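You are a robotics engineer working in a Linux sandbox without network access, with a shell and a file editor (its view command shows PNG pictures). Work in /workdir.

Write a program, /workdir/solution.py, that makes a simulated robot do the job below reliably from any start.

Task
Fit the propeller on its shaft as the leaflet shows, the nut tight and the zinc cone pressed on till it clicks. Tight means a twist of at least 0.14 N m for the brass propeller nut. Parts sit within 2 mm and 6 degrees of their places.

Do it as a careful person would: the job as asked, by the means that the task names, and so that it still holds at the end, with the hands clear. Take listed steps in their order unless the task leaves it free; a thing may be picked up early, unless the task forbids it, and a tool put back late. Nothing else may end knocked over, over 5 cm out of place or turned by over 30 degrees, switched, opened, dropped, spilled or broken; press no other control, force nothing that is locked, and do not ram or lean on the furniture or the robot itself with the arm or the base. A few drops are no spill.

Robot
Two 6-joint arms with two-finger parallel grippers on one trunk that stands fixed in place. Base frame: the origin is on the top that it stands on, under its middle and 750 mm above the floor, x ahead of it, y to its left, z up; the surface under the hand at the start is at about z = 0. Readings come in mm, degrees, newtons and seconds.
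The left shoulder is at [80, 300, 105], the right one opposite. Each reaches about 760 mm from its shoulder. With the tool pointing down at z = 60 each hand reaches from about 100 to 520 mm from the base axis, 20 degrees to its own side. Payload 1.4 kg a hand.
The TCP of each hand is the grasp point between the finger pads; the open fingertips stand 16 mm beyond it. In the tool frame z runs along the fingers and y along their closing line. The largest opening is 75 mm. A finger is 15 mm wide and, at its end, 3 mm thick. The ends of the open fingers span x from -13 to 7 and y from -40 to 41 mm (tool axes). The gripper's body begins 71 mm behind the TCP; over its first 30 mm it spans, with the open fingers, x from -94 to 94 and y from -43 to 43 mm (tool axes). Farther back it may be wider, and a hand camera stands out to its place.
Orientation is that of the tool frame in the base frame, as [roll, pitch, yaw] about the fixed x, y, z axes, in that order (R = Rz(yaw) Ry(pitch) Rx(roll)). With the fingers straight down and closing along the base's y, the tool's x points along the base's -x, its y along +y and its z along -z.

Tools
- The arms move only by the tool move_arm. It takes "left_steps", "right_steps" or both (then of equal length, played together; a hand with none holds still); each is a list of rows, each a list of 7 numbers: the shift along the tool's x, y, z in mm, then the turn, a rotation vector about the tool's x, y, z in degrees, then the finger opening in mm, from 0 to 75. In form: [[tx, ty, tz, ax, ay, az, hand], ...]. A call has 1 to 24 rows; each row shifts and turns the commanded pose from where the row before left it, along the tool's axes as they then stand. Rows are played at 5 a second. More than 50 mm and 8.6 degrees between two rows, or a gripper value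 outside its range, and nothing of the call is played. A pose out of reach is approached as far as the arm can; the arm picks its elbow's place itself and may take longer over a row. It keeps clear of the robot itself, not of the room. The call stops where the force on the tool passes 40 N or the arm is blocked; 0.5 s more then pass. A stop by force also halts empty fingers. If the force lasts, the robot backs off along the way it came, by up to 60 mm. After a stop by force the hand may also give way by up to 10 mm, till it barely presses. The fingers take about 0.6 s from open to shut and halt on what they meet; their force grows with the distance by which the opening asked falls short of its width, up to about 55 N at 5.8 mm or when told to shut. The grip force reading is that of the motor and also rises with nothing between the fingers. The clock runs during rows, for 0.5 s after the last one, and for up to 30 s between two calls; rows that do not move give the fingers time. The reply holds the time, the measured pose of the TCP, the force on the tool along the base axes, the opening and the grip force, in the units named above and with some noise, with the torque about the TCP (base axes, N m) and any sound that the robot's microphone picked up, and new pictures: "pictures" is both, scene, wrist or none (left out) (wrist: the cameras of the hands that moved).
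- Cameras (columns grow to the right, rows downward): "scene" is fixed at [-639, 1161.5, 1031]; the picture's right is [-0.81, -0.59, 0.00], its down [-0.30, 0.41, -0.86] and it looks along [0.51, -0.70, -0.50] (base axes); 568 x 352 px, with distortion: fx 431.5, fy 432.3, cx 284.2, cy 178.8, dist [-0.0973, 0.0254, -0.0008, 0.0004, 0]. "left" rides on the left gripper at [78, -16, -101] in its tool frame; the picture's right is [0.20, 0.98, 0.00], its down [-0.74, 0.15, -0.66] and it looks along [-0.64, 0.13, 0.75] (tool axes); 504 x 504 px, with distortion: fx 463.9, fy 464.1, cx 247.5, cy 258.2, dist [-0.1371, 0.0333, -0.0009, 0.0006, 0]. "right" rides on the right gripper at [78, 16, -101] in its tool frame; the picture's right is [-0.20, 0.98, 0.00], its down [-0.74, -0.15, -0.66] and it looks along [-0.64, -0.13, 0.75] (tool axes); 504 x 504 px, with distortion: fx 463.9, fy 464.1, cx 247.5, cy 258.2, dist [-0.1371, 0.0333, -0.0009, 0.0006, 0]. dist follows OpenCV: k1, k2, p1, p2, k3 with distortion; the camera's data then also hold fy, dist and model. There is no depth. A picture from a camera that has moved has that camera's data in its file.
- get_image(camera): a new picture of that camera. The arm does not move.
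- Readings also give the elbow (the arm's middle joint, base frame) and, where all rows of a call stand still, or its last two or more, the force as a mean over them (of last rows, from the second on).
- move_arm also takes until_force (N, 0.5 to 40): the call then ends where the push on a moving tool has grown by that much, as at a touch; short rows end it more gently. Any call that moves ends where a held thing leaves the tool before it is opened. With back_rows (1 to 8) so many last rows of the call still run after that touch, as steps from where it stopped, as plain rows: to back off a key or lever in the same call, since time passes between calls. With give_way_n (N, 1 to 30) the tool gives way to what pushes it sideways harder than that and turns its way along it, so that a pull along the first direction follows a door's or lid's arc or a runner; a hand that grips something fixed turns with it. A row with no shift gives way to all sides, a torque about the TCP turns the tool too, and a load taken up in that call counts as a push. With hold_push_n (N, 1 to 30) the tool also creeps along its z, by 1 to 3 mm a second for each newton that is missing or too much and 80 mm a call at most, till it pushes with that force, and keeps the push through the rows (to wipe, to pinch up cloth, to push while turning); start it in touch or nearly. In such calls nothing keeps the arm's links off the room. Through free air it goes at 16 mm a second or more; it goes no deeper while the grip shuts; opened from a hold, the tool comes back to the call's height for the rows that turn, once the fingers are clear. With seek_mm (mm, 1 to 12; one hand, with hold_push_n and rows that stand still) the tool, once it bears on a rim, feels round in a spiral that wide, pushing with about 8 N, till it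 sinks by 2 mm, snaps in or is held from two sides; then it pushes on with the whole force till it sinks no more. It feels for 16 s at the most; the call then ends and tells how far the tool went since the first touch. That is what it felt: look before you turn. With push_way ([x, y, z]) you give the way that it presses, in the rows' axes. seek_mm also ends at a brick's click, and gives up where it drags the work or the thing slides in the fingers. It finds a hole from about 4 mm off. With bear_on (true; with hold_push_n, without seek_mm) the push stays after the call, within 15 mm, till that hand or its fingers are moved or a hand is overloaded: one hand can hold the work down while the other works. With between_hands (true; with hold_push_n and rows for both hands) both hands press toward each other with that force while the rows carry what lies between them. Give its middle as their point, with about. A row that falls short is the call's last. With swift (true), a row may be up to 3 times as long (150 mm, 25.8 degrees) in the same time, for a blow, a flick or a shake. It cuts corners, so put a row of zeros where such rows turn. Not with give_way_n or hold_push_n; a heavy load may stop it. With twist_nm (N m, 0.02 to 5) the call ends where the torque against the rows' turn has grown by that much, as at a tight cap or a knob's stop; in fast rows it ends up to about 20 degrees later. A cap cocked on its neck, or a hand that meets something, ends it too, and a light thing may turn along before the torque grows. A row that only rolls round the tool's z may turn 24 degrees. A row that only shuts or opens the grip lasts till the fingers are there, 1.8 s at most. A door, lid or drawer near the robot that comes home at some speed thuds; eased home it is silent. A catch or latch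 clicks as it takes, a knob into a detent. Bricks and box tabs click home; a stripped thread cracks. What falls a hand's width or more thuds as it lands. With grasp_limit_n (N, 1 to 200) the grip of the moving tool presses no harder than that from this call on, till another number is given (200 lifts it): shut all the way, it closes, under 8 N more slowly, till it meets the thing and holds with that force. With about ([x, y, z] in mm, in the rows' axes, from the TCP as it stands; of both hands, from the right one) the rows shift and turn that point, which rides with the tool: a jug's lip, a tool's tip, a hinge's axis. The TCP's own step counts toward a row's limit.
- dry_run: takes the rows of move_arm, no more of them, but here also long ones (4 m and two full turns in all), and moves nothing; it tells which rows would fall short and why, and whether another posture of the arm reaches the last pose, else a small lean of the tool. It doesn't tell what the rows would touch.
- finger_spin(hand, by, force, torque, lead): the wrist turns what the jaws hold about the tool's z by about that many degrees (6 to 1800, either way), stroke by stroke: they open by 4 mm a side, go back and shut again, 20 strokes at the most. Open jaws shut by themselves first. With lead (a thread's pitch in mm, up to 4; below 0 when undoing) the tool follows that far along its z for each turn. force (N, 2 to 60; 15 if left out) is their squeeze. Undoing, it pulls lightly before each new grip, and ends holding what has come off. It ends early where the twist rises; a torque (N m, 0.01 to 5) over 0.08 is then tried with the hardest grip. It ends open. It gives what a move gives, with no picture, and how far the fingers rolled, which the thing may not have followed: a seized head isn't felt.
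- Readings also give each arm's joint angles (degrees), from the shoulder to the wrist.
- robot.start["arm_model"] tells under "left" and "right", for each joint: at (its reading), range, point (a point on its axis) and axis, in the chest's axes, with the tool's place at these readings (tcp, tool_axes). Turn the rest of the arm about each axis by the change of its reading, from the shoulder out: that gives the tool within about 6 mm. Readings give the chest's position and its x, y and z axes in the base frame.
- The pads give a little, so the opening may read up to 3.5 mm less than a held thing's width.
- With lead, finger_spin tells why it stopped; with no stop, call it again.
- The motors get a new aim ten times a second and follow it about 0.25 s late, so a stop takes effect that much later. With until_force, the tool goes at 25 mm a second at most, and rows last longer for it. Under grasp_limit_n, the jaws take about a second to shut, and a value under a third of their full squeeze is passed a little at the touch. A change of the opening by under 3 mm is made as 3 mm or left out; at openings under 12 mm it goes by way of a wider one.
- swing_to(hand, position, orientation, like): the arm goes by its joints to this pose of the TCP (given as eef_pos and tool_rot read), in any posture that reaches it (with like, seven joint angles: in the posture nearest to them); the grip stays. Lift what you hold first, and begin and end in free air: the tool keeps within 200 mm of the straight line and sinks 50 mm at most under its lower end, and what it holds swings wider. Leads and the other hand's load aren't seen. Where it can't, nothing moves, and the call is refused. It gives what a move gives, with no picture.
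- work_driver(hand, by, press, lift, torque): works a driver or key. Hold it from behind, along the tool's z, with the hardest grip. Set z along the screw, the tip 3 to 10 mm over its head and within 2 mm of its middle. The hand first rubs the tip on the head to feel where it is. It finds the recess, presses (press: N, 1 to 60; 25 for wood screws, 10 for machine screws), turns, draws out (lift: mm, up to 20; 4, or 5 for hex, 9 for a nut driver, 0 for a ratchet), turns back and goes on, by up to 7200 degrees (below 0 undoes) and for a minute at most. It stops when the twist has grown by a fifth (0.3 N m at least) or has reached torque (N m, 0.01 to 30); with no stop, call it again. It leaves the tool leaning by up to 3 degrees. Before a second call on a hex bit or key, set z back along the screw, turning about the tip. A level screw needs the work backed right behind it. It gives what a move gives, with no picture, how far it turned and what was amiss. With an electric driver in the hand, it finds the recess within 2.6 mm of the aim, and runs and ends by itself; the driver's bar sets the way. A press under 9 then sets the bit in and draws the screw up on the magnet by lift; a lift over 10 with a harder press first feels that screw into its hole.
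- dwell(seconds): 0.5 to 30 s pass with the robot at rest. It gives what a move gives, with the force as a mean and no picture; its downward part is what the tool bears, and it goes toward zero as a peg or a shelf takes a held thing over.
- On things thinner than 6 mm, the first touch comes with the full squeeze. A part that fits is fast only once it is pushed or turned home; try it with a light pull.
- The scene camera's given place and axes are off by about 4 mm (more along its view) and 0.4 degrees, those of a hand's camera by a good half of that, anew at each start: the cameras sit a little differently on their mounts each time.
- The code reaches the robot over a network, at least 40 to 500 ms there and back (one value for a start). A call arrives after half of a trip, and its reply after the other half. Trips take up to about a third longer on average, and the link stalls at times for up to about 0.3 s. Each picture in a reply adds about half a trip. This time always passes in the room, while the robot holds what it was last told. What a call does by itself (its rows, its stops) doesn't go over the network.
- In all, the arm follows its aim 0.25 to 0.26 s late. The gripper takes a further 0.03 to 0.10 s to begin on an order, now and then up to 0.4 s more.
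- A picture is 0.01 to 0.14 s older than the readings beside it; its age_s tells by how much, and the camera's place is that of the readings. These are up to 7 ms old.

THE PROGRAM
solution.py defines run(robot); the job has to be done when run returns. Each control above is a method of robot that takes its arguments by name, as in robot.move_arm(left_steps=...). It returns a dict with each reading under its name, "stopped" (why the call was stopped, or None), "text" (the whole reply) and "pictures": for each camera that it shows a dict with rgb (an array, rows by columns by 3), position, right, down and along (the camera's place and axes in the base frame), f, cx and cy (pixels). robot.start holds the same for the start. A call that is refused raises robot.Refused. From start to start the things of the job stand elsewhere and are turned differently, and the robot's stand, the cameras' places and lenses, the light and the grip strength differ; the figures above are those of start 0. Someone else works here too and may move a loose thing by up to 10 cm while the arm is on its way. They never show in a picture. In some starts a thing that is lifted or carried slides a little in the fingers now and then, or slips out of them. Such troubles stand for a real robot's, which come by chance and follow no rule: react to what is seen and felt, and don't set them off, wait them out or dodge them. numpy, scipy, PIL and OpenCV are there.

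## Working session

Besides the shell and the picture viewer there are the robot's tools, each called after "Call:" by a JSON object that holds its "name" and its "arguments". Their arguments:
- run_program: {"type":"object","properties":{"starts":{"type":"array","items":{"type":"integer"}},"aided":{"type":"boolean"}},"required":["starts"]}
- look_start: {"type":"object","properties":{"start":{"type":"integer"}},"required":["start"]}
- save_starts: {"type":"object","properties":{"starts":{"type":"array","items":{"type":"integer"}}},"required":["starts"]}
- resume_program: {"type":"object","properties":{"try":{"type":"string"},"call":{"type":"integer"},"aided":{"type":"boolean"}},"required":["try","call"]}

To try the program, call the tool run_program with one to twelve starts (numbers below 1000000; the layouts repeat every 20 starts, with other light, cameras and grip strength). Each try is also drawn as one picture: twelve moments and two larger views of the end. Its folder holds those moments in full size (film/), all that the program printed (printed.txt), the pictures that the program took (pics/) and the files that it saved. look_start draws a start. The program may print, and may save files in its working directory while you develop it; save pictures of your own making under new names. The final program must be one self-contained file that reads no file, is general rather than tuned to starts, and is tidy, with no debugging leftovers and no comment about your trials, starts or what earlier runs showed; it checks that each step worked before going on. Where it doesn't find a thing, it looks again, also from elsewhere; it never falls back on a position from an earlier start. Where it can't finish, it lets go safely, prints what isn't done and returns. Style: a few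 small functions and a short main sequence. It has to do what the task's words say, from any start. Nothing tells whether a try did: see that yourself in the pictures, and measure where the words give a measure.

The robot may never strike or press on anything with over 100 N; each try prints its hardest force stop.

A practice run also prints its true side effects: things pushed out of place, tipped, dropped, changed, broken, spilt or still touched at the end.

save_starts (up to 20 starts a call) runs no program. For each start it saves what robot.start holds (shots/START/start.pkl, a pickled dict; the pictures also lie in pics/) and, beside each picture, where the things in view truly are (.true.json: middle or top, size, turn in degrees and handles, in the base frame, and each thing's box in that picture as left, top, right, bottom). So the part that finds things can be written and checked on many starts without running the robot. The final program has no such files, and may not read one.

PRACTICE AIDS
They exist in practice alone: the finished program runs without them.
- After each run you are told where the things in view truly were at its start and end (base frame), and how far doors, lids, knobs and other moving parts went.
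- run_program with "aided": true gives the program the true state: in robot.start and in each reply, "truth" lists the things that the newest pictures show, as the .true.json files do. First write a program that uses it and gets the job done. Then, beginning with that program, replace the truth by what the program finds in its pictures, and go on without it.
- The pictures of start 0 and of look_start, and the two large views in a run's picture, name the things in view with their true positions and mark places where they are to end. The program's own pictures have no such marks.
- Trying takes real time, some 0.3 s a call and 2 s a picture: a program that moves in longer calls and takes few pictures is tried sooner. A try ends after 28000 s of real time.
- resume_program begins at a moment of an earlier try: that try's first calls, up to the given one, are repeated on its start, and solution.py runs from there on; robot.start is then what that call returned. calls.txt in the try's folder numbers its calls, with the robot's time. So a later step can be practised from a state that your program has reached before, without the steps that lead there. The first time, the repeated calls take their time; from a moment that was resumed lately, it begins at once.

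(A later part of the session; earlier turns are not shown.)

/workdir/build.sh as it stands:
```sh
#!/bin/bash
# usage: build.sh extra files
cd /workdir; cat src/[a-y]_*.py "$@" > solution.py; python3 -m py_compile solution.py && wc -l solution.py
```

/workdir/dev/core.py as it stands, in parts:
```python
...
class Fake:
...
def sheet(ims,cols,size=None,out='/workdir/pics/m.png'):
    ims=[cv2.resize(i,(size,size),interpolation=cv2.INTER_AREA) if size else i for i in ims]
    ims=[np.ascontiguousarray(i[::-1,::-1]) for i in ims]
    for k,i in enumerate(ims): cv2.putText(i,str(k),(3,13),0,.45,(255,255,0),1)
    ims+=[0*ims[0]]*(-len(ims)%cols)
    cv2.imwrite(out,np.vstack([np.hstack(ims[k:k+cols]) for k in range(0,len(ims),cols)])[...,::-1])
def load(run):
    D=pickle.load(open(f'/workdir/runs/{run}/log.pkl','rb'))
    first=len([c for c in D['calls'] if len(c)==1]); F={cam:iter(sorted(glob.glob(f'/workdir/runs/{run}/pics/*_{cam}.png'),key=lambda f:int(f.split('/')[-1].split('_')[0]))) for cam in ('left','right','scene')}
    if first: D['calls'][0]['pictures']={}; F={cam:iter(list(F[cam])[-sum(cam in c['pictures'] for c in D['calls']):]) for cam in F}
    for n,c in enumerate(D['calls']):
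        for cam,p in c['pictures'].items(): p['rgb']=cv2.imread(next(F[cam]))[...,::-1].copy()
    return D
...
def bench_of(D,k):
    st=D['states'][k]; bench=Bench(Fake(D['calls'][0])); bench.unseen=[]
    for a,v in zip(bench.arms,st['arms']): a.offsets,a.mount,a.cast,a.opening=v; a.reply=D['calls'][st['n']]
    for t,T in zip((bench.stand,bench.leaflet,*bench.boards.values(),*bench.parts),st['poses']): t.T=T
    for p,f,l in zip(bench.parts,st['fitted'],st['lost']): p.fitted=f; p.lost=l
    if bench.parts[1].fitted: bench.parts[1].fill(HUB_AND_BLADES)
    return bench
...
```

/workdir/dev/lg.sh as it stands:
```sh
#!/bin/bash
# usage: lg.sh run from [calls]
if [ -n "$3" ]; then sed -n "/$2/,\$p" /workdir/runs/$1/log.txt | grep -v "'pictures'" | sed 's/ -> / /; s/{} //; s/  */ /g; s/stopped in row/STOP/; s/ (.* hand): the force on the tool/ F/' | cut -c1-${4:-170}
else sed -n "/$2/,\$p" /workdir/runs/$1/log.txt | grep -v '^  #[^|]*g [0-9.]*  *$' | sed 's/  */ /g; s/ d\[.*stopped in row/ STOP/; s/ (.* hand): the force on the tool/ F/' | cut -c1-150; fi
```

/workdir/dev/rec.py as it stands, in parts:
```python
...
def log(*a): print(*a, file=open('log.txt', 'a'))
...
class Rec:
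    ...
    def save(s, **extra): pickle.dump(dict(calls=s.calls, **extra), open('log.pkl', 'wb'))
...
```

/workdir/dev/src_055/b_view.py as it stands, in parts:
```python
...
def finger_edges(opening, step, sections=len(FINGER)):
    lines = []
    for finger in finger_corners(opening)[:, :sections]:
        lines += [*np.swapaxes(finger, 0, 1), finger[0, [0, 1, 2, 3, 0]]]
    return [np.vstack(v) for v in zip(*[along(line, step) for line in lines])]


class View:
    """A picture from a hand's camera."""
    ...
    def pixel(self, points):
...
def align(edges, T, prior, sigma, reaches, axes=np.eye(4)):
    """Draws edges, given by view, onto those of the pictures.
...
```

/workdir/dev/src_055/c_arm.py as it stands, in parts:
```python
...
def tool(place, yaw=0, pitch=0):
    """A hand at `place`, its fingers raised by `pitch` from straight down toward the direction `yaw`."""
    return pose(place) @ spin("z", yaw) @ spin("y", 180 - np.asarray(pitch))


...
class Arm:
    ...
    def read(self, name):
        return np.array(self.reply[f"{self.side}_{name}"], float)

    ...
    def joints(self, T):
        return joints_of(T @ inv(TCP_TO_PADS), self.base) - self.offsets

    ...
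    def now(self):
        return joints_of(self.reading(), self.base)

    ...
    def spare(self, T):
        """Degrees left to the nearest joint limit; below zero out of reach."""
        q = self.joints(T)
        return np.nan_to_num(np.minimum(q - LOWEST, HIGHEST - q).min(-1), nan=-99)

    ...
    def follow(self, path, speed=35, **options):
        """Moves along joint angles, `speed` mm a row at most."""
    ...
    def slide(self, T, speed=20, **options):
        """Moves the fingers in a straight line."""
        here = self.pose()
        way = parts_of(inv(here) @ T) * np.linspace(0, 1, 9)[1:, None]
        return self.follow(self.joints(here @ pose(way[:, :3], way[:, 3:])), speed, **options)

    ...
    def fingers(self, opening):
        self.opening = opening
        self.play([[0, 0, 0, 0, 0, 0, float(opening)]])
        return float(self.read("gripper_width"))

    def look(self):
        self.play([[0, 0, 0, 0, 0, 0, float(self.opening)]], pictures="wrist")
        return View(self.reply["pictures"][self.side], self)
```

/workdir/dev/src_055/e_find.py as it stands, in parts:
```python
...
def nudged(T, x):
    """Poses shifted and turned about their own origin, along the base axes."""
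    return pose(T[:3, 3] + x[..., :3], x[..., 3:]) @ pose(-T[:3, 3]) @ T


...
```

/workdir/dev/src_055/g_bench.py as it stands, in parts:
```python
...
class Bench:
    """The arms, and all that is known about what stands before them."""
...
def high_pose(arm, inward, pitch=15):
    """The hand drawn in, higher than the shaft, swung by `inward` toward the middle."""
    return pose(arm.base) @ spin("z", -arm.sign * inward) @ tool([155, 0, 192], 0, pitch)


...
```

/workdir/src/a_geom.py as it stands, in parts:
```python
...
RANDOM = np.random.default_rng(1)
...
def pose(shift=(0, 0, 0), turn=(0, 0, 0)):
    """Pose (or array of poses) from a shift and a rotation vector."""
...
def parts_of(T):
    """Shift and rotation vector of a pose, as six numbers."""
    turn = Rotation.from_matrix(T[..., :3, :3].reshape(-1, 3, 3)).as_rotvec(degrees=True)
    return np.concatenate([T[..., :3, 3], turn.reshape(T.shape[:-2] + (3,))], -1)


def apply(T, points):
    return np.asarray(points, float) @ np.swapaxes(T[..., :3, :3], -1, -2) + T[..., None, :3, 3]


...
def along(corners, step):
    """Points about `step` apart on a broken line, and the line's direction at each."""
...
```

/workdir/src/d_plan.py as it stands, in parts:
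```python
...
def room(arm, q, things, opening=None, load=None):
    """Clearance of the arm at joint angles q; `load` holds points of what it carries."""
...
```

Call:
{"name": "run_program", "arguments": {"starts": [152,154], "aided": true}}

```text
start 152: the program ran to its end; ended at 1193 s after 708 calls; force stops 7, the hardest at 59 N; side effects: none; picture: runs/061_start152/film.png
truly, at the start (base frame, mm): propeller shaft stand middle [172.0, 58.0, 80.0], turned 101.0 degrees; brass thrust washer middle [377.0, -83.0, 14.0], turned -147.0 degrees; white propeller middle [340.0, 273.0, 37.0], turned -180.0 degrees; orange drive sleeve middle [365.0, -146.0, 36.0], turned -171.0 degrees; steel spacer middle [284.0, -299.0, 11.0], turned -36.0 degrees; dark lock washer middle [235.0, -105.0, 18.0], turned -90.0 degrees; brass propeller nut middle [169.0, -137.0, 15.0], turned -100.0 degrees; zinc nose cone middle [390.0, -288.0, 25.0], turned 90.0 degrees; propeller board middle [265.0, 325.0, 11.0], turned -90.0 degrees; hardware board middle [265.0, -175.0, 11.0], turned -90.0 degrees; propeller leaflet middle [535.0, 89.0, 133.0], turned -90.0 degrees; spark plug tester middle [395.0, -700.0, 68.0], turned -90.0 degrees
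truly, at the end (base frame, mm): propeller shaft stand middle [172.0, 58.0, 80.0], turned 101.0 degrees; white propeller middle [177.0, 68.0, 87.0], turned 100.0 degrees; orange drive sleeve middle [172.0, 58.0, 97.0], turned -81.0 degrees; steel spacer middle [173.0, 58.0, 128.0], turned 84.0 degrees; dark lock washer middle [172.0, 58.0, 133.0], turned -74.0 degrees; brass propeller nut middle [172.0, 58.0, 140.0], turned 64.0 degrees; zinc nose cone middle [172.0, 58.0, 164.0], turned 169.0 degrees; propeller board middle [265.0, 325.0, 11.0], turned -90.0 degrees; hardware board middle [265.0, -174.0, 11.0], turned -90.0 degrees; spark plug block middle [174.0, -595.0, 15.0], turned -180.0 degrees; plug tester hood middle [418.0, -700.0, 127.0], turned to -0.0 degrees (shut 0.0, open 100.0); spark plug tester test key middle [334.0, -722.0, 50.0], slid to -0.0 (shut 0.0, open 2.0); spark plug tester middle [395.0, -700.0, 68.0], turned -90.0 degrees; propeller leaflet middle [535.0, 89.0, 133.0], turned -90.0 degrees
truly, parts that move: plug tester hood turns from 0 (shut) to 100 (open) degrees: -0 at the start, -0 to -0 on the way, -0 at the end; spark plug tester test key slides from 0 (shut) to 2 (open) mm: -0 at the start, -0 to -0 on the way, -0 at the end
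thrust washer: stopped in row 13 (right hand): the held thing left the tool; the commanded pose is now the measured one
thrust washer: stopped in row 2 (left hand): the force on the tool passed its limit at 51 N (the readings are from after the stop); the commanded pose is now the measured one
thrust washer: stopped in row 2 (left hand): the force on the tool passed its limit at 45 N (the readings are from after the stop); the commanded pose is now the measured one
thrust washer: stopped in row 3 (left hand): the force on the tool passed its limit at 47 N (the readings are from after the stop); the commanded pose is now the measured one
thrust washer: stopped in row 2 (left hand): the force on the tool passed its limit at 55 N (the readings are from after the stop); the commanded pose is now the measured one
thrust washer: stopped in row 2 (left hand): the force on the tool passed its limit at 59 N (the readings are from after the stop); the commanded pose is now the measured one
thrust washer: stopped in row 2 (left hand): the force on the tool passed its limit at 51 N (the readings are from after the stop); the commanded pose is now the measured one
thrust washer: stopped in row 3 (left hand): the force on the tool passed its limit at 44 N (the readings are from after the stop); the commanded pose is now the measured one
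nut: stopped in row 5 (right hand): the held thing left the tool; the commanded pose is now the measured one
nut: the nut is not where it was
nut: stopped in row 4 (right hand): the held thing left the tool; the commanded pose is now the measured one
nut: stopped in row 5 (right hand): the held thing left the tool; the commanded pose is now the measured one
cone: stopped in row 1 (right hand): the held thing left the tool; the commanded pose is now the measured one

start 154: the program ran to its end; ended at 854 s after 478 calls; force stops 0; side effects: none; picture: runs/061_start154/film.png
truly, at the start (base frame, mm): propeller shaft stand middle [300.0, -37.0, 80.0], turned -83.0 degrees; brass thrust washer middle [349.0, -188.0, 14.0], turned 5.0 degrees; white propeller middle [319.0, 216.0, 37.0], turned -90.0 degrees; orange drive sleeve middle [503.0, -396.0, 16.0], turned 159.0 degrees; steel spacer middle [442.0, -155.0, 10.0], turned -52.0 degrees; dark lock washer middle [285.0, -205.0, 18.0], turned -90.0 degrees; brass propeller nut middle [451.0, -290.0, 12.0], turned 147.0 degrees; zinc nose cone middle [301.0, -391.0, 25.0], turned 149.0 degrees; hardware board middle [315.0, -275.0, 11.0], turned -90.0 degrees; propeller board middle [315.0, 225.0, 11.0], turned -90.0 degrees; propeller leaflet middle [589.0, -28.0, 133.0], turned -90.0 degrees
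truly, at the end (base frame, mm): propeller shaft stand middle [300.0, -37.0, 80.0], turned -83.0 degrees; white propeller middle [296.0, -46.0, 87.0], turned -85.0 degrees; orange drive sleeve middle [301.0, -37.0, 97.0], turned -176.0 degrees; dark lock washer middle [301.0, -37.0, 133.0], turned -73.0 degrees; brass propeller nut middle [300.0, -37.0, 140.0], turned -92.0 degrees; zinc nose cone middle [300.0, -37.0, 164.0], turned -153.0 degrees; hardware board middle [315.0, -275.0, 11.0], turned -90.0 degrees; propeller board middle [314.0, 225.0, 11.0], turned -90.0 degrees
truly, parts that move: spark plug tester test key slides from 0 (shut) to 2 (open) mm: -0 at the start, -0 to -0 on the way, -0 at the end; plug tester hood turns from 0 (shut) to 100 (open) degrees: -0 at the start, -0 to -0 on the way, -0 at the end
propeller: the blades are not seen
propeller: the blades are not seen
cone: stopped in row 5 (right hand): the held thing left the tool; the commanded pose is now the measured one
```

```bash
cd /workdir && dev/lg.sh 061_start152 "== thrust" 1 200 | sed '/== propeller/,$d' | grep -v "cost inf" | sed -n '8,90p'
```

```text
 track thrust washer [374.5 -96.9 9.6] tilt 2 score 0.57
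 #48 t112.4 r n2 d[15.5 -2.9 16.4 1.1 0.2 0.9] w54 [373.9, -72.4, 45.1] F [0.4, -0.6, 1.3] M [-0.03, 0.05, 0.02] w 54.0 g 0.0 
 track thrust washer [373.2 -96.8 11. ] tilt 0 score 0.55
 #50 t114.9 r n3 d[ 9.1 -1.6 6.8 1.6 0.1 2.3] w54 {'until_force': 10} [371.9, -72.0, 33.1] F [-1.4, -1.5, -0.1] M [0.02, 0.04, 0.02] w 54.0 g 0.1 
 at grasp, miss [-0.4 -0.1 0.7]
 #51 t116.6 r n1 d[0. 0. 0. 0. 0. 0.] w0 [371.5, -73.3, 32.9] F [-0.7, -0.6, 0.7] M [-0.01, 0.03, -0.01] w 36.9 g 53.8 
 #52 t118.4 r n5 d[-41.3 4.1 -48.1 -0. -0. 0. ] w0 [370.7, -74.6, 94.1] F [0.3, -0.7, -2.1] M [0.05, 0.01, -0.01] w 36.9 g 53.7 
 in hand thrust washer [ 0.6 0.1 -1.5 0.4 0.6 0.1] score 0.63
 #54 t122.9 r n15 d[ 71.7 211.1 -170.9 -60.7 9.5 -77.2] w0 [209.7, 63.7, 208.8] F [0.9, 0.2, -0.4] M [-0.03, -0.02, 0.01] w 0.0 g 41.1 heard: thud|STOP 13 (right hand): the held thing left the tool; t
!! TROUBLE STOP 13 (right hand): the held thing left the tool; the commanded pose is now the measured one
 #55 t124.3 r n1 d[0. 0. 0. 0. 0. 0.] w54 [209.5, 63.7, 208.6] F [-0.6, 0.4, -0.5] M [0.04, -0.01, -0.02] w 54.0 g 0.1 
 #56 t128.3 r n15 d[ 120.7 -431.9 -85.7 44.5 23. 52.6] w54 [221.8, -352.4, 193.9] F [0.2, 0.5, 1.0] M [-0.01, -0.02, -0.03] w 54.0 g 0.1 
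 #57 t130.9 l n9 d[ 74.9 -245. 53.9 12.3 0.4 59.6] w75 [108.7, 135.2, 122.8] F [0.4, -0.4, 1.0] M [0.02, -0.05, 0.01] w 75.0 g 0.0 
 track sleeve [ 362.2 -154. 35.6] tilt 0 score 0.68
 found thrust washer [252. 43.1 14. ] tilt 1 score 0.55
 #59 t135.4 l n10 d[-143.2 -30.6 21. -2.3 20.2 -52.9] w75 [223.0, 38.4, 118.7] F [-2.0, 1.8, -1.5] M [-0.01, -0.03, 0.0] w 75.0 g 0.1 
 track thrust washer [245.2 49.6 16.7] tilt 2 score 0.80
 plan thrust washer seat_for 4 cost 9.9 ('pitch 30', array([0., 0., 4.]), array([-43.9, 15.3, 108.9, 64.4, 30.3, 100.5]))
 #61 t142.4 l n23 d[-12.2 62.3 25.8 21.8 -2.8 152.5] w75 [242.3, 61.9, 83.8] F [1.9, -1.3, 0.4] M [0.02, 0.0, 0.0] w 75.0 g 0.0 
 #62 t143.9 l n1 d[ 7. 2.8 13.4 -0.2 0.2 0.7] w54 [240.5, 59.6, 73.4] F [9.2, 1.9, 11.2] M [-0.14, 1.4, -0.28] w 53.7 g 0.0 
 track thrust washer [245.6 45. 17.4] tilt 1 score 0.66
 #64 t146.2 l n2 d[13.9 6.5 23.1 -0.8 1.3 -1.4] w54 [237.1, 58.7, 72.6] F [4.3, 2.9, 7.0] M [-0.15, 0.85, -0.17] w 53.7 g 0.1 stops so far: 1, the hardest at 51 N|STOP 2 F passed its limit at 51 N (th
!! TROUBLE STOP 2 F passed its limit at 51 N (the readings are from after the stop); the commanded pose is now the measured one
 #65 t147.2 l n1 d[0. 0. 0. 0. 0. 0.] w54 [237.4, 58.7, 72.6] F [4.2, 2.9, 6.3] M [-0.21, 0.72, -0.19] w 54.0 g 0.0 stops so far: 1, the hardest at 51 N {'stops so far': '1, the hardest at 51 N'}
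 #66 t148.2 l n1 d[ -7.6 -0.7 -11. -0. 0. 0. ] w54 [237.6, 57.0, 83.3] F [-1.3, 2.2, -0.2] M [-0.02, -0.02, 0.0] w 54.0 g 0.1 stops so far: 1, the hardest at 51 N {'stops so far': '1, the hardest at 5
 #67 t151.8 l n14 d[ 41.4 1.2 -68.8 -21.5 21.5 -89.8] w75 [280.6, 107.7, 127.6] F [-1.3, 0.9, -0.2] M [-0.03, -0.03, -0.01] w 75.0 g 0.0 stops so far: 1, the hardest at 51 N {'stops so far': '1, the h
 track thrust washer [243.6 46.9 14.9] tilt 1 score 0.75
 plan thrust washer seat_for 2 cost 8.0 ('pitch 35', array([0., 0., 2.]), array([-41.7, 16.6, 109.4, 63.9, 35.2, 101.1]))
 #69 t156.8 l n14 d[-33.1 -16.2 59.1 22.9 -23.4 88.2] w75 [242.1, 59.5, 85.0] F [-0.9, -1.0, -0.1] M [0.03, -0.01, 0.0] w 75.0 g 0.0 stops so far: 1, the hardest at 51 N {'stops so far': '1, the harde
 #70 t158.0 l n2 d[10.2 2.9 17.1 -0.2 -0.3 0.6] w54 [241.1, 57.9, 67.1] F [1.8, 0.0, 3.2] M [0.0, 0.24, -0.04] w 54.0 g 0.2 stops so far: 1, the hardest at 51 N {'stops so far': '1, the hardest at 51 
 track thrust washer [246. 45.4 18.1] tilt 2 score 0.64
 #72 t160.9 l n2 d[13.6 5. 17. -0.8 0.2 -0.9] w54 [229.4, 55.6, 63.9] F [2.8, 1.9, 4.3] M [-0.04, 0.5, -0.12] w 54.0 g 0.0 stops so far: 2, the hardest at 51 N|STOP 2 F passed its limit at 45 N (the r
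!! TROUBLE STOP 2 F passed its limit at 45 N (the readings are from after the stop); the commanded pose is now the measured one
 #73 t161.8 l n1 d[0. 0. 0. 0. 0. 0.] w54 [230.8, 57.2, 63.7] F [-1.1, 2.5, 0.7] M [-0.08, 0.08, -0.01] w 54.0 g 0.2 stops so far: 2, the hardest at 51 N {'stops so far': '2, the hardest at 51 N'}
 #74 t163.0 l n2 d[-15.8 -2.1 -17.8 -0. 0. 0. ] w54 [231.5, 55.3, 85.3] F [0.2, 0.1, -0.8] M [-0.08, 0.02, -0.01] w 54.0 g 0.0 stops so far: 2, the hardest at 51 N {'stops so far': '2, the hardest at 
 #75 t166.7 l n14 d[ 39.2 15.4 -69.8 -24.9 27.7 -86.7] w75 [282.5, 107.6, 130.4] F [-2.1, 1.3, -1.0] M [-0.01, -0.03, -0.04] w 75.0 g 0.2 stops so far: 2, the hardest at 51 N {'stops so far': '2, the 
 track thrust washer [244.7 48.4 15.1] tilt 1 score 0.75
 plan thrust washer seat_for 2 cost 8.8 ('pitch 35', array([0., 0., 4.]), array([-41.3, 15.7, 110. , 63.1, 35.4, 99.3]))
 #77 t171.7 l n14 d[-42.2 -9.3 68.3 22.5 -24.2 86.6] w75 [241.3, 62.1, 83.5] F [2.1, -1.0, 0.2] M [0.01, 0.0, 0.04] w 75.0 g 0.0 stops so far: 2, the hardest at 51 N {'stops so far': '2, the hardest a
 #78 t173.1 l n1 d[ 8.2 4.6 13.8 -0.3 -0.7 0.8] w54 [243.7, 59.2, 67.9] F [0.3, 0.1, 0.9] M [0.06, 0.06, 0.02] w 54.0 g 0.0 stops so far: 2, the hardest at 51 N {'stops so far': '2, the hardest at 51 
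 track thrust washer [246.6 46.1 18.3] tilt 2 score 0.66
 #80 t175.4 l n2 d[11.2 3.9 17.3 -0.9 0. -1.4] w54 [235.9, 55.9, 61.0] F [18.6, 14.6, 23.8] M [-1.36, 3.17, -1.1] w 54.0 g 0.1 stops so far: 2, the hardest at 51 N {'stops so far': '2, the hardest at 
 track thrust washer [245.1 45.3 16.3] tilt 1 score 0.63
 #82 t177.8 l n7 d[21.2 6.9 18.3 -0.6 4.4 0.4] w54 {'until_force': 10} [231.7, 56.3, 63.4] F [6.5, 2.0, 6.6] M [-0.22, 0.8, -0.28] w 54.0 g 0.0 stops so far: 3, the hardest at 51 N|STOP 3 F passed its
!! TROUBLE STOP 3 F passed its limit at 47 N (the readings are from after the stop); the commanded pose is now the measured one
 #83 t178.8 l n1 d[0. 0. 0. 0. 0. 0.] w54 [231.9, 56.4, 63.3] F [7.5, 2.2, 7.7] M [-0.35, 0.99, -0.29] w 54.0 g 0.0 stops so far: 3, the hardest at 51 N {'stops so far': '3, the hardest at 51 N'}
 #84 t180.0 l n2 d[-15.8 -1.9 -17.7 -0. 0. 0. ] w54 [231.7, 55.6, 82.5] F [0.8, 0.1, -0.1] M [-0.05, 0.0, 0.01] w 54.0 g 0.1 stops so far: 3, the hardest at 51 N {'stops so far': '3, the hardest at 51
 #85 t181.0 l n1 d[-2.9 -0.3 -3.3 0. 0. -0. ] w75 [232.8, 56.0, 86.7] F [-0.9, 0.5, -0.7] M [0.0, -0.02, 0.0] w 75.0 g 0.1 stops so far: 3, the hardest at 51 N {'stops so far': '3, the hardest at 51 N
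 #86 t184.6 l n14 d[ 33.3 10.3 -67.3 -24.6 26.1 -85.2] w75 [281.8, 107.6, 127.6] F [-0.1, 0.3, -1.0] M [-0.01, 0.02, -0.02] w 75.0 g 0.0 stops so far: 3, the hardest at 51 N {'stops so far': '3, the h
 track thrust washer [243.9 47.7 15.5] tilt 1 score 0.75
 plan thrust washer seat_for 3 cost 10.6 ('pitch 30', array([0., 0., 4.]), array([-44.4, 16.5, 107.8, 66. , 30. , 103.7]))
 #88 t189.9 l n15 d[-43.5 -11.7 61.9 21.9 -18.5 93.6] w75 [242.1, 60.5, 82.7] F [2.7, -1.1, 0.5] M [0.02, 0.02, 0.0] w 75.0 g 0.1 stops so far: 3, the hardest at 51 N {'stops so far': '3, the hardest 
 #89 t191.4 l n1 d[ 6. 2.7 13.9 -0.2 -0.7 0.9] w54 [239.2, 56.9, 73.9] F [10.4, 1.9, 13.2] M [-0.15, 1.69, -0.32] w 53.7 g 0.2 stops so far: 3, the hardest at 51 N {'stops so far': '3, the hardest at 
 track thrust washer [245.3 45. 17.9] tilt 1 score 0.65
 #91 t193.8 l n2 d[16.2 4.8 21.5 0.5 1.2 0.1] w54 [232.7, 56.9, 73.0] F [4.6, 2.7, 7.9] M [-0.07, 0.95, -0.12] w 53.7 g 0.0 stops so far: 4, the hardest at 55 N|STOP 2 F passed its limit at 55 N (the 
!! TROUBLE STOP 2 F passed its limit at 55 N (the readings are from after the stop); the commanded pose is now the measured one
 #92 t194.7 l n1 d[0. 0. 0. 0. 0. 0.] w54 [232.8, 56.8, 73.0] F [7.4, 3.9, 9.4] M [-0.22, 1.2, -0.24] w 54.0 g 0.1 stops so far: 4, the hardest at 55 N {'stops so far': '4, the hardest at 55 N'}
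 #93 t195.7 l n1 d[ -8. -0.9 -11.1 0. 0. 0. ] w54 [233.8, 57.1, 80.1] F [-0.2, 0.1, -0.8] M [-0.01, 0.03, 0.01] w 54.0 g 0.0 stops so far: 4, the hardest at 55 N {'stops so far': '4, the hardest at 55
 #94 t196.7 l n1 d[-3.8 -0.5 -5.5 -0. -0. -0. ] w75 [234.6, 56.4, 88.4] F [0.2, -0.7, -0.9] M [-0.01, 0.01, 0.0] w 75.0 g 0.1 stops so far: 4, the hardest at 55 N {'stops so far': '4, the hardest at 5
 #95 t200.5 l n15 d[ 43.6 3.8 -64.9 -24.3 21.2 -92.4] w75 [279.9, 107.7, 128.3] F [-1.5, 2.3, -0.6] M [-0.04, 0.03, 0.0] w 75.0 g 0.1 stops so far: 4, the hardest at 55 N {'stops so far': '4, the hard
 track thrust washer [243.5 47.4 15.6] tilt 1 score 0.74
 plan thrust washer seat_for 3 cost 10.5 ('pitch 30', array([0., 0., 4.]), array([-44.4, 16.3, 108. , 65.7, 30.1, 103.1]))
 #97 t205.8 l n15 d[-43.8 -9.7 61.4 19.8 -19.2 93.2] w75 [242.7, 60.0, 85.4] F [0.9, -1.6, 0.7] M [0.04, -0.02, 0.04] w 75.0 g 0.0 stops so far: 4, the hardest at 55 N {'stops so far': '4, the hardest
 #98 t207.2 l n1 d[ 6.8 2.1 16.5 -0.1 -0.6 0.8] w54 [239.8, 55.8, 73.7] F [12.7, 4.1, 15.4] M [-0.27, 2.0, -0.42] w 53.7 g 0.1 stops so far: 4, the hardest at 55 N {'stops so far': '4, the hardest at 
 track thrust washer [244.9 44.8 17.5] tilt 1 score 0.66
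 #100 t209.6 l n2 d[16.1 3.5 21.8 0.5 1.2 0.4] w54 [235.8, 54.7, 73.5] F [5.3, 1.8, 7.9] M [-0.11, 0.98, -0.17] w 53.7 g 0.1 stops so far: 5, the hardest at 59 N|STOP 2 F passed its limit at 59 N (the
!! TROUBLE STOP 2 F passed its limit at 59 N (the readings are from after the stop); the commanded pose is now the measured one
 #101 t210.5 l n1 d[0. 0. 0. 0. 0. 0.] w54 [236.0, 54.7, 73.5] F [6.7, 2.6, 7.0] M [-0.16, 0.99, -0.2] w 53.7 g 0.0 stops so far: 5, the hardest at 59 N {'stops so far': '5, the hardest at 59 N'}
 #102 t211.5 l n1 d[ -7.3 -0.6 -10.4 -0. -0. 0. ] w54 [236.3, 55.5, 81.4] F [0.1, 0.5, -0.8] M [-0.04, 0.01, 0.02] w 54.0 g 0.1 stops so far: 5, the hardest at 59 N {'stops so far': '5, the hardest at
 #103 t213.0 l n1 d[-2.7 -0.2 -3.9 0. -0. -0. ] w75 [236.8, 56.3, 87.1] F [0.2, 0.2, -0.2] M [0.01, 0.02, 0.02] w 75.0 g 0.1 stops so far: 5, the hardest at 59 N {'stops so far': '5, the hardest at 59
 #104 t216.8 l n15 d[ 37. 6.6 -62.3 -22.3 21.7 -92.2] w75 [280.6, 104.4, 128.9] F [0.7, -0.1, -0.1] M [0.0, 0.0, 0.01] w 75.0 g 0.1 stops so far: 5, the hardest at 59 N {'stops so far': '5, the hardes
 track thrust washer [245.2 48.4 15.2] tilt 1 score 0.76
 plan thrust washer seat_for 3 cost 9.6 ('pitch 30', array([0., 0., 4.]), array([-44.1, 16.2, 108.2, 65.2, 30.2, 102.4]))
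 #106 t221.9 l n14 d[-35.9 -9.7 60.1 20.2 -19.6 92. ] w75 [243.1, 62.8, 83.0] F [2.6, -0.9, 0.7] M [0.04, -0.01, 0.0] w 75.0 g 0.0 stops so far: 5, the hardest at 59 N {'stops so far': '5, the hardest
 #107 t222.9 l n1 d[ 5.6 4.3 14.7 -0.4 -0.2 0.9] w54 [241.8, 57.6, 72.9] F [11.3, 4.6, 13.6] M [-0.33, 1.91, -0.44] w 53.7 g 0.1 stops so far: 5, the hardest at 59 N {'stops so far': '5, the hardest a
 track thrust washer [245. 44.7 17.7] tilt 1 score 0.65
 #109 t225.2 l n2 d[13.2 4. 22.6 -0.3 0.6 -0.7] w54 [236.4, 57.7, 71.7] F [4.5, 1.5, 6.7] M [-0.03, 0.82, -0.11] w 54.0 g 0.1 stops so far: 6, the hardest at 59 N|STOP 2 F passed its limit at 51 N (th
!! TROUBLE STOP 2 F passed its limit at 51 N (the readings are from after the stop); the commanded pose is now the measured one
 #110 t226.2 l n1 d[0. 0. 0. 0. 0. 0.] w54 [236.7, 57.5, 71.8] F [5.7, 4.0, 7.1] M [-0.31, 0.95, -0.26] w 54.0 g 0.0 stops so far: 6, the hardest at 59 N {'stops so far': '6, the hardest at 59 N'}
 #111 t227.2 l n1 d[ -8.1 -0.8 -11.7 -0. 0. 0. ] w54 [237.2, 54.5, 83.1] F [0.3, 0.0, -1.3] M [-0.03, 0.0, -0.01] w 54.0 g 0.1 stops so far: 6, the hardest at 59 N {'stops so far': '6, the hardest at 
 #112 t228.7 l n1 d[-1.7 -0.2 -2.5 -0. -0. 0. ] w75 [237.4, 55.2, 85.5] F [1.0, 0.4, -1.3] M [-0.03, 0.02, -0.01] w 75.0 g 0.2 stops so far: 6, the hardest at 59 N {'stops so far': '6, the hardest at 
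 #113 t232.5 l n15 d[ 44.7 3.2 -65.7 -20.4 20.9 -92.3] w75 [279.8, 108.2, 128.5] F [0.8, -0.4, 1.0] M [-0.02, 0.02, -0.01] w 75.0 g 0.0 stops so far: 6, the hardest at 59 N {'stops so far': '6, the ha
 track thrust washer [243.6 47.2 15.4] tilt 1 score 0.76
```

```bash
cd /workdir && cat > dev/col1.py <<'EOF'
exec(open('/workdir/dev/core.py').read())
D=load('061_start152'); bench=bench_of(D,0); arm=bench.left
print(bench.stand.T[:3,3])
for n in (61,62,64,69,70,72,78,80,82,89,98,107):
    c=D['calls'][n]; arm.reply=c; H=arm.pose(); arm.opening=54
    tip=apply(inv(H),apply(bench.stand.T,[[0,0,160]]))[0]; tip2=apply(inv(H),[[172,58,160]])[0]
    print(n,'tip in tool',tip,tip2,'axis',H[2,:3],'room %.1f'%room(arm,arm.now(),[bench.stand],54),'F tool',H[:3,:3].T@arm.read('contact_force'))
EOF
python3 dev/col1.py; python3 dev/see.py 061_start152 63,71,81 500
```

```text
[178.55  55.73   0.  ]
61 tip in tool [-87.28 -42.21 -35.67] [-90.75 -47.84 -33.59] axis [-0.5  -0.01 -0.86] room 15.3 F tool [ 0.48  2.15 -0.77]
62 tip in tool [-91.18 -42.09 -44.87] [-94.65 -47.71 -42.78] axis [-0.52  0.   -0.86] room 8.4 F tool [  1.58   3.74 -14.04]
64 tip in tool [-90.28 -41.27 -44.44] [-93.6  -46.96 -42.27] axis [-0.55  0.   -0.83] room 8.0 F tool [ 0.48  0.21 -8.7 ]
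69 tip in tool [-87.21 -45.44 -29.84] [-90.33 -51.21 -27.61] axis [-0.57 -0.01 -0.82] room 18.6 F tool [-1.03  0.25  0.83]
70 tip in tool [-96.65 -45.42 -44.87] [-99.81 -51.17 -42.63] axis [-0.58 -0.   -0.82] room 6.8 F tool [-0.67  1.08 -3.45]
72 tip in tool [-94.09 -43.22 -44.81] [-96.76 -49.08 -42.25] axis [-0.66 -0.03 -0.75] room 6.0 F tool [-0.29  0.14 -5.46]
78 tip in tool [-97.46 -47.09 -43.52] [-100.5   -52.94  -41.39] axis [-0.57  0.   -0.82] room 7.4 F tool [-0.27  0.11 -0.91]
80 tip in tool [-97.46 -46.97 -47.62] [-100.12  -52.96  -45.36] axis [-0.63 -0.01 -0.77] room 3.1 F tool [  3.17   0.81 -33.39]
82 tip in tool [-94.88 -44.67 -45.15] [-97.44 -50.66 -42.78] axis [-0.65 -0.02 -0.76] room 6.4 F tool [ 0.37  2.59 -9.11]
89 tip in tool [-90.79 -40.19 -44.91] [-94.56 -45.55 -42.67] axis [-0.52  0.01 -0.86] room 7.0 F tool [  1.62   3.92 -16.37]
98 tip in tool [-90.4  -42.11 -45.25] [-94.11 -47.53 -43.04] axis [-0.52  0.   -0.86] room 7.7 F tool [  3.1    3.4  -19.85]
107 tip in tool [-92.1  -42.68 -45.54] [-95.76 -48.15 -43.39] axis [-0.51  0.   -0.86] room 8.2 F tool [  3.39   2.33 -17.8 ]
```

View /workdir/pics/m.png

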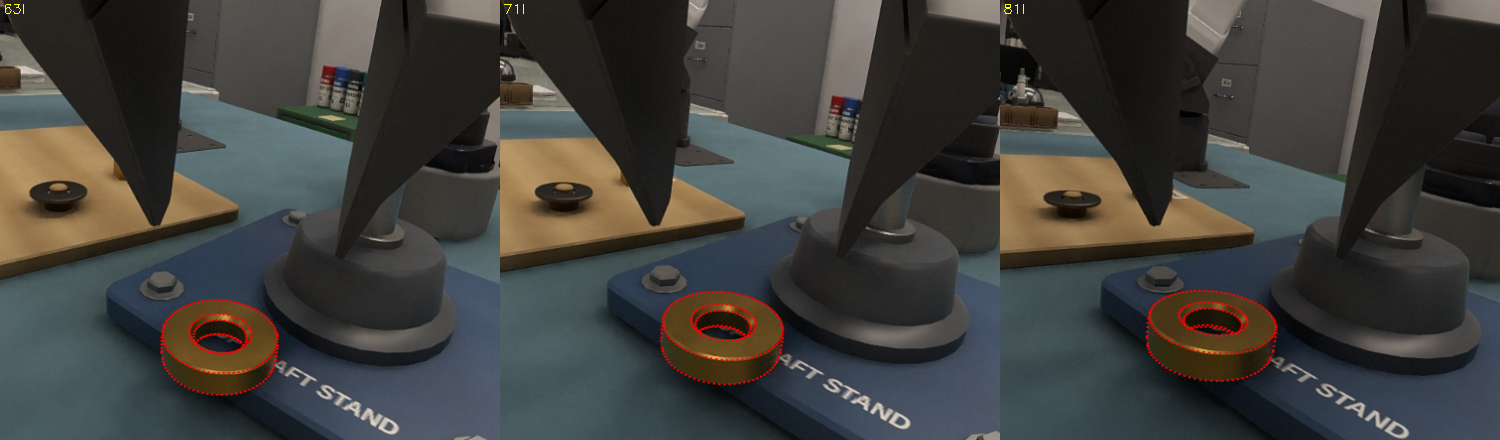

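```bash
cd /workdir && cat > dev/x_hand.py <<'EOF'


def run(robot):
    robot = Rec(robot)
    bench = Bench(robot); L, R = bench.arms; out = []
    for arm in bench.arms: arm.slide(high_pose(arm, 0), 35)
    def shot(target, yaw, pitch, dist):
        best = None
        for y in yaw + np.array([0, 10, -10, 20, -20]):
            for p in pitch + np.array([0, -10, 10, -20]):
                H = tool([0, 0, 0], y, p); H[:3, 3] = target - apply(H @ L.mount, [[0, -.2 * dist, dist]])[0]
                if best is None and L.spare(H) > 2 and H[2, 3] > 180: best = H
        if best is None: return log('no view', yaw, pitch)
        L.follow(np.linspace(L.now(), L.joints(best), 12)); v = L.look(); out.append((robot.n, R.pose(), R.opening, L.pose()))
    for yaw, pitch, opening in ((0, 20, 54), (0, 50, 54), (60, 60, 54), (100, 60, 54), (100, 60, 20), (130, 30, 75), (-20, 70, 75)):
        H = tool([300, -60, 290], yaw, pitch)
        if R.spare(H) < 2: log('out', yaw, pitch); continue
        R.opening = opening; R.follow(np.linspace(R.now(), R.joints(H), 12)); R.fingers(opening)
        shot(apply(R.pose(), [[-40, 0, -50]])[0], -80, 45, 300)
    robot.save(out=out, mount=L.mount)
EOF
./build.sh dev/rec.py dev/x_hand.py; sed -n 1,37p dev/rec.py | cut -c1-200
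```

```text
1757 solution.py


# ---- development recorder
import pickle, time, sys
def log(*a): print(*a, file=open('log.txt', 'a'))
np.set_printoptions(suppress=True, linewidth=200, precision=1)
class Rec:
    def __init__(s, robot):
        s.r = robot; s.start = robot.start; s.Refused = robot.Refused; s.n = 0; s.calls = [s.strip(robot.start)]; s.last = robot.start
    def strip(s, r):
        r = dict(r); r['pictures'] = {k: {a: b for a, b in v.items() if a != 'rgb'} for k, v in (r.get('pictures') or {}).items()}; return r
    def __getattr__(s, name):
        def f(**kw):
            r = getattr(s.r, name)(**kw); s.n += 1; s.last = r; s.calls.append(s.strip(r))
            side = 'left' if 'left_steps' in kw or kw.get('hand') == 'left' else 'right'
            rows = np.array(kw.get(side + '_steps', [[0] * 7]))
            if name != 'dry_run':
                log(f'  #{s.n} t{r["t"]} {side[0]} n{len(rows)} d{rows[:, :6].sum(0)} w{rows[-1, 6]:.0f}', {k: v for k, v in kw.items() if 'steps' not in k}, '->', r[side + '_eef_pos'], 'F', r[side + 
            return r
        return f
    def save(s, **extra): pickle.dump(dict(calls=s.calls, **extra), open('log.pkl', 'wb'))
def truth(r, name):
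    for t in r.get('truth', []):
        if name in t['name']: return t
KEY={'thrust washer':'thrust','sleeve':'sleeve','spacer':'spacer','lock washer':'lock w','nut':'propeller nut','cone':'cone','propeller':'white prop'}
STATES=[]; NOTES=[]; POSES=[]; TRUE={}
def note(view, model, T):
    if view.arm is not None: NOTES.append((view.__dict__.setdefault("uid", len(NOTES)), view.arm.side, view.pixel(apply(T, view.outline(model, T)[0])), view.arm.robot.n if hasattr(view.arm.robot,'n') 
def true_offset(r, part):
    t = truth(r, KEY[part.name]); s = truth(r, 'shaft stand')
    if s: TRUE['stand'] = s
    s = TRUE.get('stand')
    if t and s: return f"{np.array(t['centre']) - [*s['centre'][:2], part.height / 2]} tilt {t['tilt']} yaw {t['yaw']}"
def save_notes():
    out = {}
    for i, view, px, n in NOTES: out.setdefault(i, [n, view, []])[2].append(px.astype(np.float32))
    return list(out.values())
```

Call:
{"name": "run_program", "arguments": {"starts": [0], "aided": true}}

```text
start 0: the program ran to its end; ended at 26 s after 18 calls; force stops 0; side effects: none; picture: runs/062_start0/film.png
truly, at the start (base frame, mm): propeller shaft stand middle [287.0, 51.0, 80.0], turned -179.0 degrees; brass thrust washer middle [286.0, -121.0, 14.0], turned 174.0 degrees; white propeller middle [269.0, 270.0, 37.0], turned -90.0 degrees; orange drive sleeve middle [300.0, -331.0, 36.0], turned 62.0 degrees; steel spacer middle [378.0, -282.0, 13.0], turned -134.0 degrees; brass propeller nut middle [161.0, -173.0, 15.0], turned -61.0 degrees; zinc nose cone middle [369.0, -353.0, 21.0], turned 72.0 degrees; propeller board middle [266.0, 279.0, 11.0], turned -90.0 degrees; hardware board middle [265.0, -221.0, 11.0], turned -90.0 degrees; propeller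 leaflet middle [536.0, 49.0, 133.0], turned -88.0 degrees; spark plug block middle [174.0, -645.0, 15.0], turned -180.0 degrees
truly, at the end (base frame, mm): propeller shaft stand middle [287.0, 51.0, 80.0], turned -179.0 degrees; brass thrust washer middle [286.0, -121.0, 14.0], turned 174.0 degrees; white propeller middle [269.0, 270.0, 37.0], turned -90.0 degrees; orange drive sleeve middle [300.0, -331.0, 36.0], turned 62.0 degrees; brass propeller nut middle [161.0, -173.0, 15.0], turned -61.0 degrees; zinc nose cone middle [369.0, -353.0, 21.0], turned 72.0 degrees; propeller leaflet middle [536.0, 49.0, 133.0], turned -88.0 degrees; hardware board middle [265.0, -221.0, 11.0], turned -90.0 degrees; propeller board middle [266.0, 279.0, 11.0], turned -90.0 degrees
```

```bash
cd /workdir && grep -v "#" runs/062_start0/log.txt; cat > dev/hand1.py <<'EOF'
exec(open('/workdir/dev/core.py').read())
D=load('062_start0'); b=Bench(Fake(D['calls'][0])); L,R=b.arms; ims=[]
for n,H,op,HL in D['out']:
    L.reply=D['calls'][n]; v=View(D['calls'][n]['pictures']['left'],L); im=v.rgb.copy()
    im=np.uint8(255*(im/255)**.55)
    ims.append(im)
sheet(ims,3)
EOF
python3 dev/hand1.py
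```

```text
out 0 20
out 130 30
out -20 70
```

View /workdir/pics/m.png

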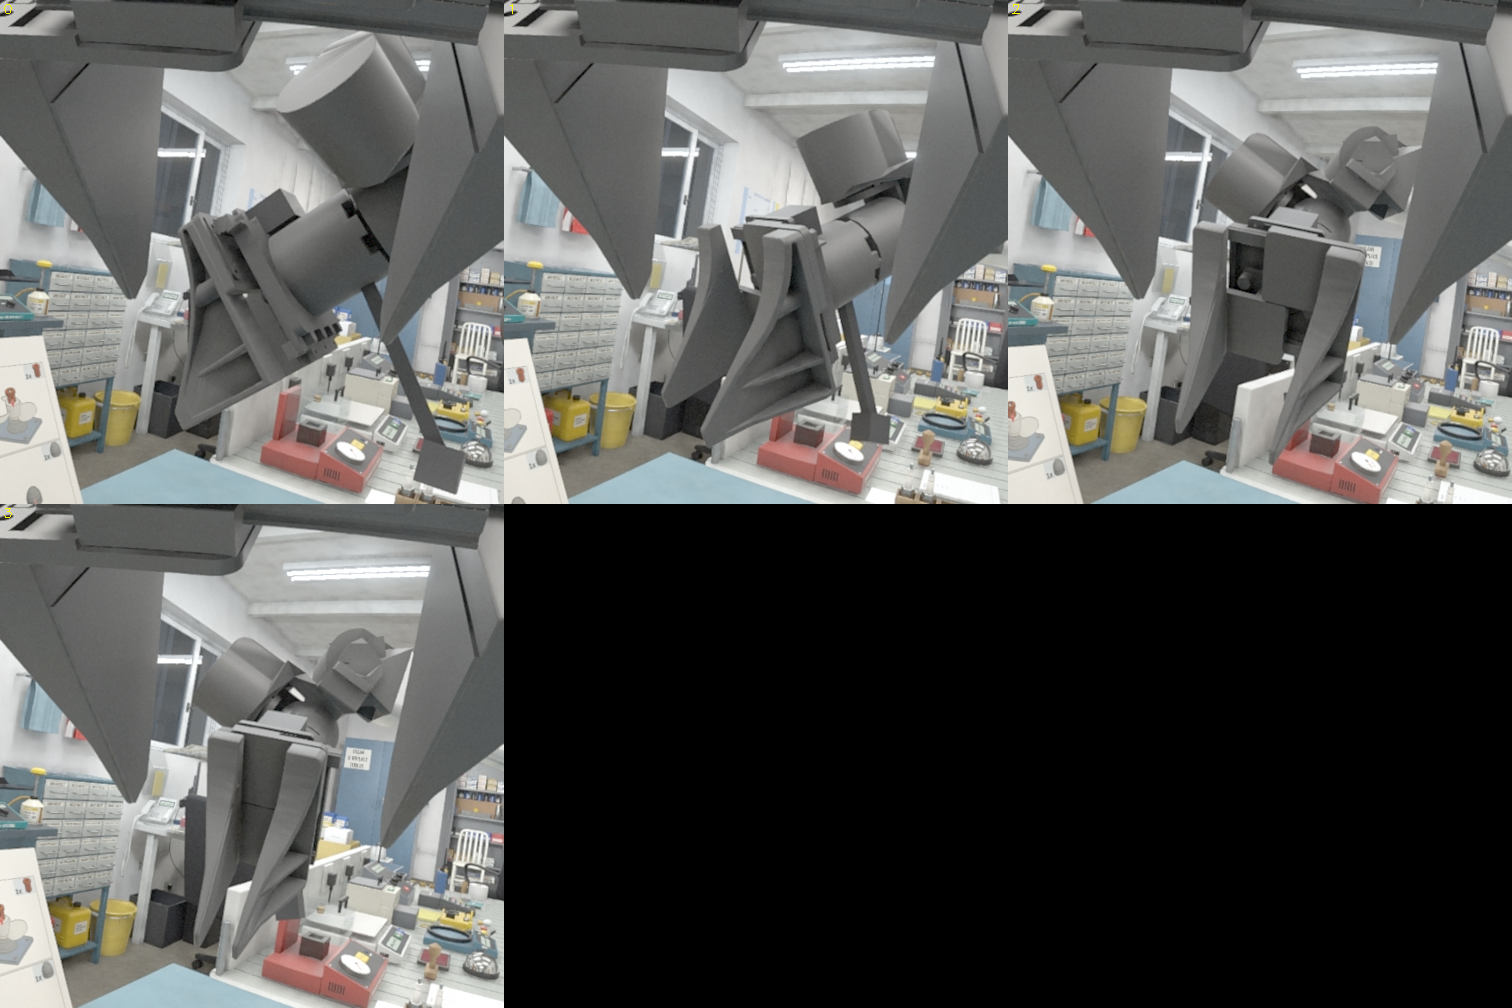

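```bash
cd /workdir && cat > dev/hand2.py <<'EOF'
exec(open('/workdir/dev/core.py').read())
D=load('062_start0'); b=Bench(Fake(D['calls'][0])); L,R=b.arms; ims=[]
for n,H,op,HL in D['out'][:3]:
    L.reply=D['calls'][n]; v=View(D['calls'][n]['pictures']['left'],L)
    E=finger_edges(op,1.2,4)
    best=None
    for k in range(150):
        T=nudged(H,RANDOM.normal(size=6)*[12,12,12,2,2,2])
        T,s,_=align({v:E},T,H,(30,30,30,3,3,3),(12,8,5,3,2,2))
        if best is None or s>best[1]: best=T,s
    T=best[0]; print(best[1],parts_of(inv(H)@T))
    s=2; im=cv2.resize(np.uint8(255*(v.rgb/255)**.55),None,fx=s,fy=s,interpolation=cv2.INTER_CUBIC)
    def dots(P,col):
        for u in v.pixel(apply(T,P)): cv2.circle(im,tuple(np.int32(((u+.5)*s-.5)*16)),16,col,-1,cv2.LINE_AA,4)
    dots(finger_edges(op,2)[0],(255,0,0))
    for sy in (1,-1):
        dots(along([[-94,sy*(op/2+22),-60],[-94,sy*(op/2+22),-48],[-94,sy*(op/2+4),-48],[-94,sy*(op/2+4),-60]],2)[0],(0,255,0))
    c=v.pixel(apply(T,[[-40,0,-35]]))[0]*s; x,y=np.int32(c)
    ims.append(np.ascontiguousarray(im[y-250:y+250,x-250:x+250]))
sheet(ims,3)
EOF
python3 dev/hand2.py
```

```text
0.5110218001919078 [-14.71  -8.98   3.92  -0.85  -2.16  -5.31]
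0.6546647982250549 [-13.65  -3.14  -3.66  -0.34   1.08  -5.36]
0.5839718630375861 [-12.33  -3.06   0.24  -2.93  -1.9   -4.02]
```

View /workdir/pics/m.png

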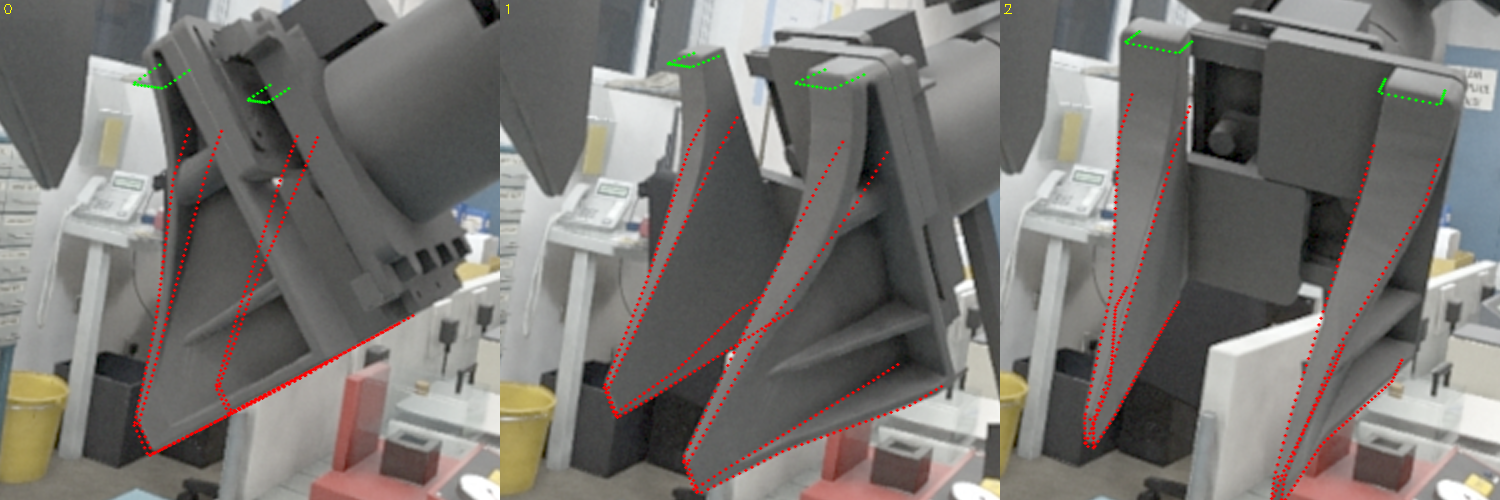

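```bash
cd /workdir && cat dev/pv.py; ls runs/060_start152/pics | wc -l; dev/lg.sh 061_start154 "== propeller" | grep "blades\|TROUBLE\|strokes\|turned" | head -20; grep -h "until_force': 1[02]}" runs/0[45]*/log.txt | awk '{n=substr($4,2)+0; k=($0 ~ /until_force.: 10/)?10:12; if(n<15){t[k]++; if($0 ~ /stopped/) s[k]++}} END{for(k in t) print k,t[k],s[k]}'
```

```text
import glob,cv2,numpy as np,sys
run,a,n=sys.argv[1],int(sys.argv[2]),int(sys.argv[3]); step=int(sys.argv[4]) if len(sys.argv)>4 else 1
F=sorted([f for f in glob.glob(f'/workdir/runs/{run}/pics/*.png') if 'scene' not in f],key=lambda f:int(f.split('/')[-1].split('_')[0]))
F=[f for f in F if int(f.split('/')[-1].split('_')[0])>=a][::step][:n]; ims=[]
for f in F:
    im=cv2.resize(np.ascontiguousarray(cv2.imread(f)[::-1,::-1][60:]),(300,264),interpolation=cv2.INTER_AREA); cv2.putText(im,f.split('/')[-1][:-4],(3,13),0,.45,(0,255,255),1); ims.append(im)
ims+=[0*ims[0]]*(-len(ims)%5)
cv2.imwrite('/workdir/pics/m.png',np.vstack([np.hstack(ims[k:k+5]) for k in range(0,len(ims),5)]))
278
 blades score 0.72 yaw -39.9 [-0.6 2.8 -0.2] wrong 0.13 true [-10. -2. 59.] tilt 0 yaw -130.0 -83.0
 strokes left pitch 30 -114.20533338243797 5.794666617562029
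 blades score 0.27 yaw -39.7 [-1.4 2.3 -0. ] wrong 0.11 true [-10. -2. 59.] tilt 0 yaw -130.0 -83.0
!! TROUBLE the blades are not seen
 blades score 0.71 yaw -40.1 [-1.4 2.2 0.4] wrong 0.13 true [-10. -2. 59.] tilt 0 yaw -130.0 -83.0
 strokes left pitch 30 -114.20533338243797 5.794666617562029
 blades score 0.23 yaw -39.9 [-2.1 1.8 -0.1] wrong 0.11 true [-10. -2. 59.] tilt 0 yaw -130.0 -83.0
!! TROUBLE the blades are not seen
 blades score 0.73 yaw -40.0 [-1.4 2.5 0.5] wrong 0.12 true [-10. -2. 59.] tilt 0 yaw -130.0 -83.0
 strokes left pitch 30 -114.20533338243797 5.794666617562029
 blades score 0.28 yaw -39.8 [-1.4 2.1 0.1] wrong 0.11 true [-10. -2. 59.] tilt 0 yaw -130.0 -83.0
 blades lack 46.5
 turned 46 of 47 53.1 [-1.7 1.4 2.5]
 blades score 0.51 yaw 5.3 [0.2 1.2 0.3] wrong 0.12 true [-4. -9. 59.] tilt 0 yaw -84.0 -83.0
 blades lack 1.4
 blades score 0.79 yaw 0.6 [ 0.6 -2. -1.1] wrong 0.11 true [-6. -9. 59.] tilt 0 yaw -89.0 -83.0
 strokes left pitch 30 -114.20533338243797 5.794666617562029
 blades score 0.52 yaw 0.8 [-1.1 0.8 -0.8] wrong 0.14 true [-6. -9. 59.] tilt 0 yaw -89.0 -83.0
 blades lack 5.9
 turned 5 of 6 52.7 [ 0. -0.5 3.5]
10 269 7
12 70 1
```

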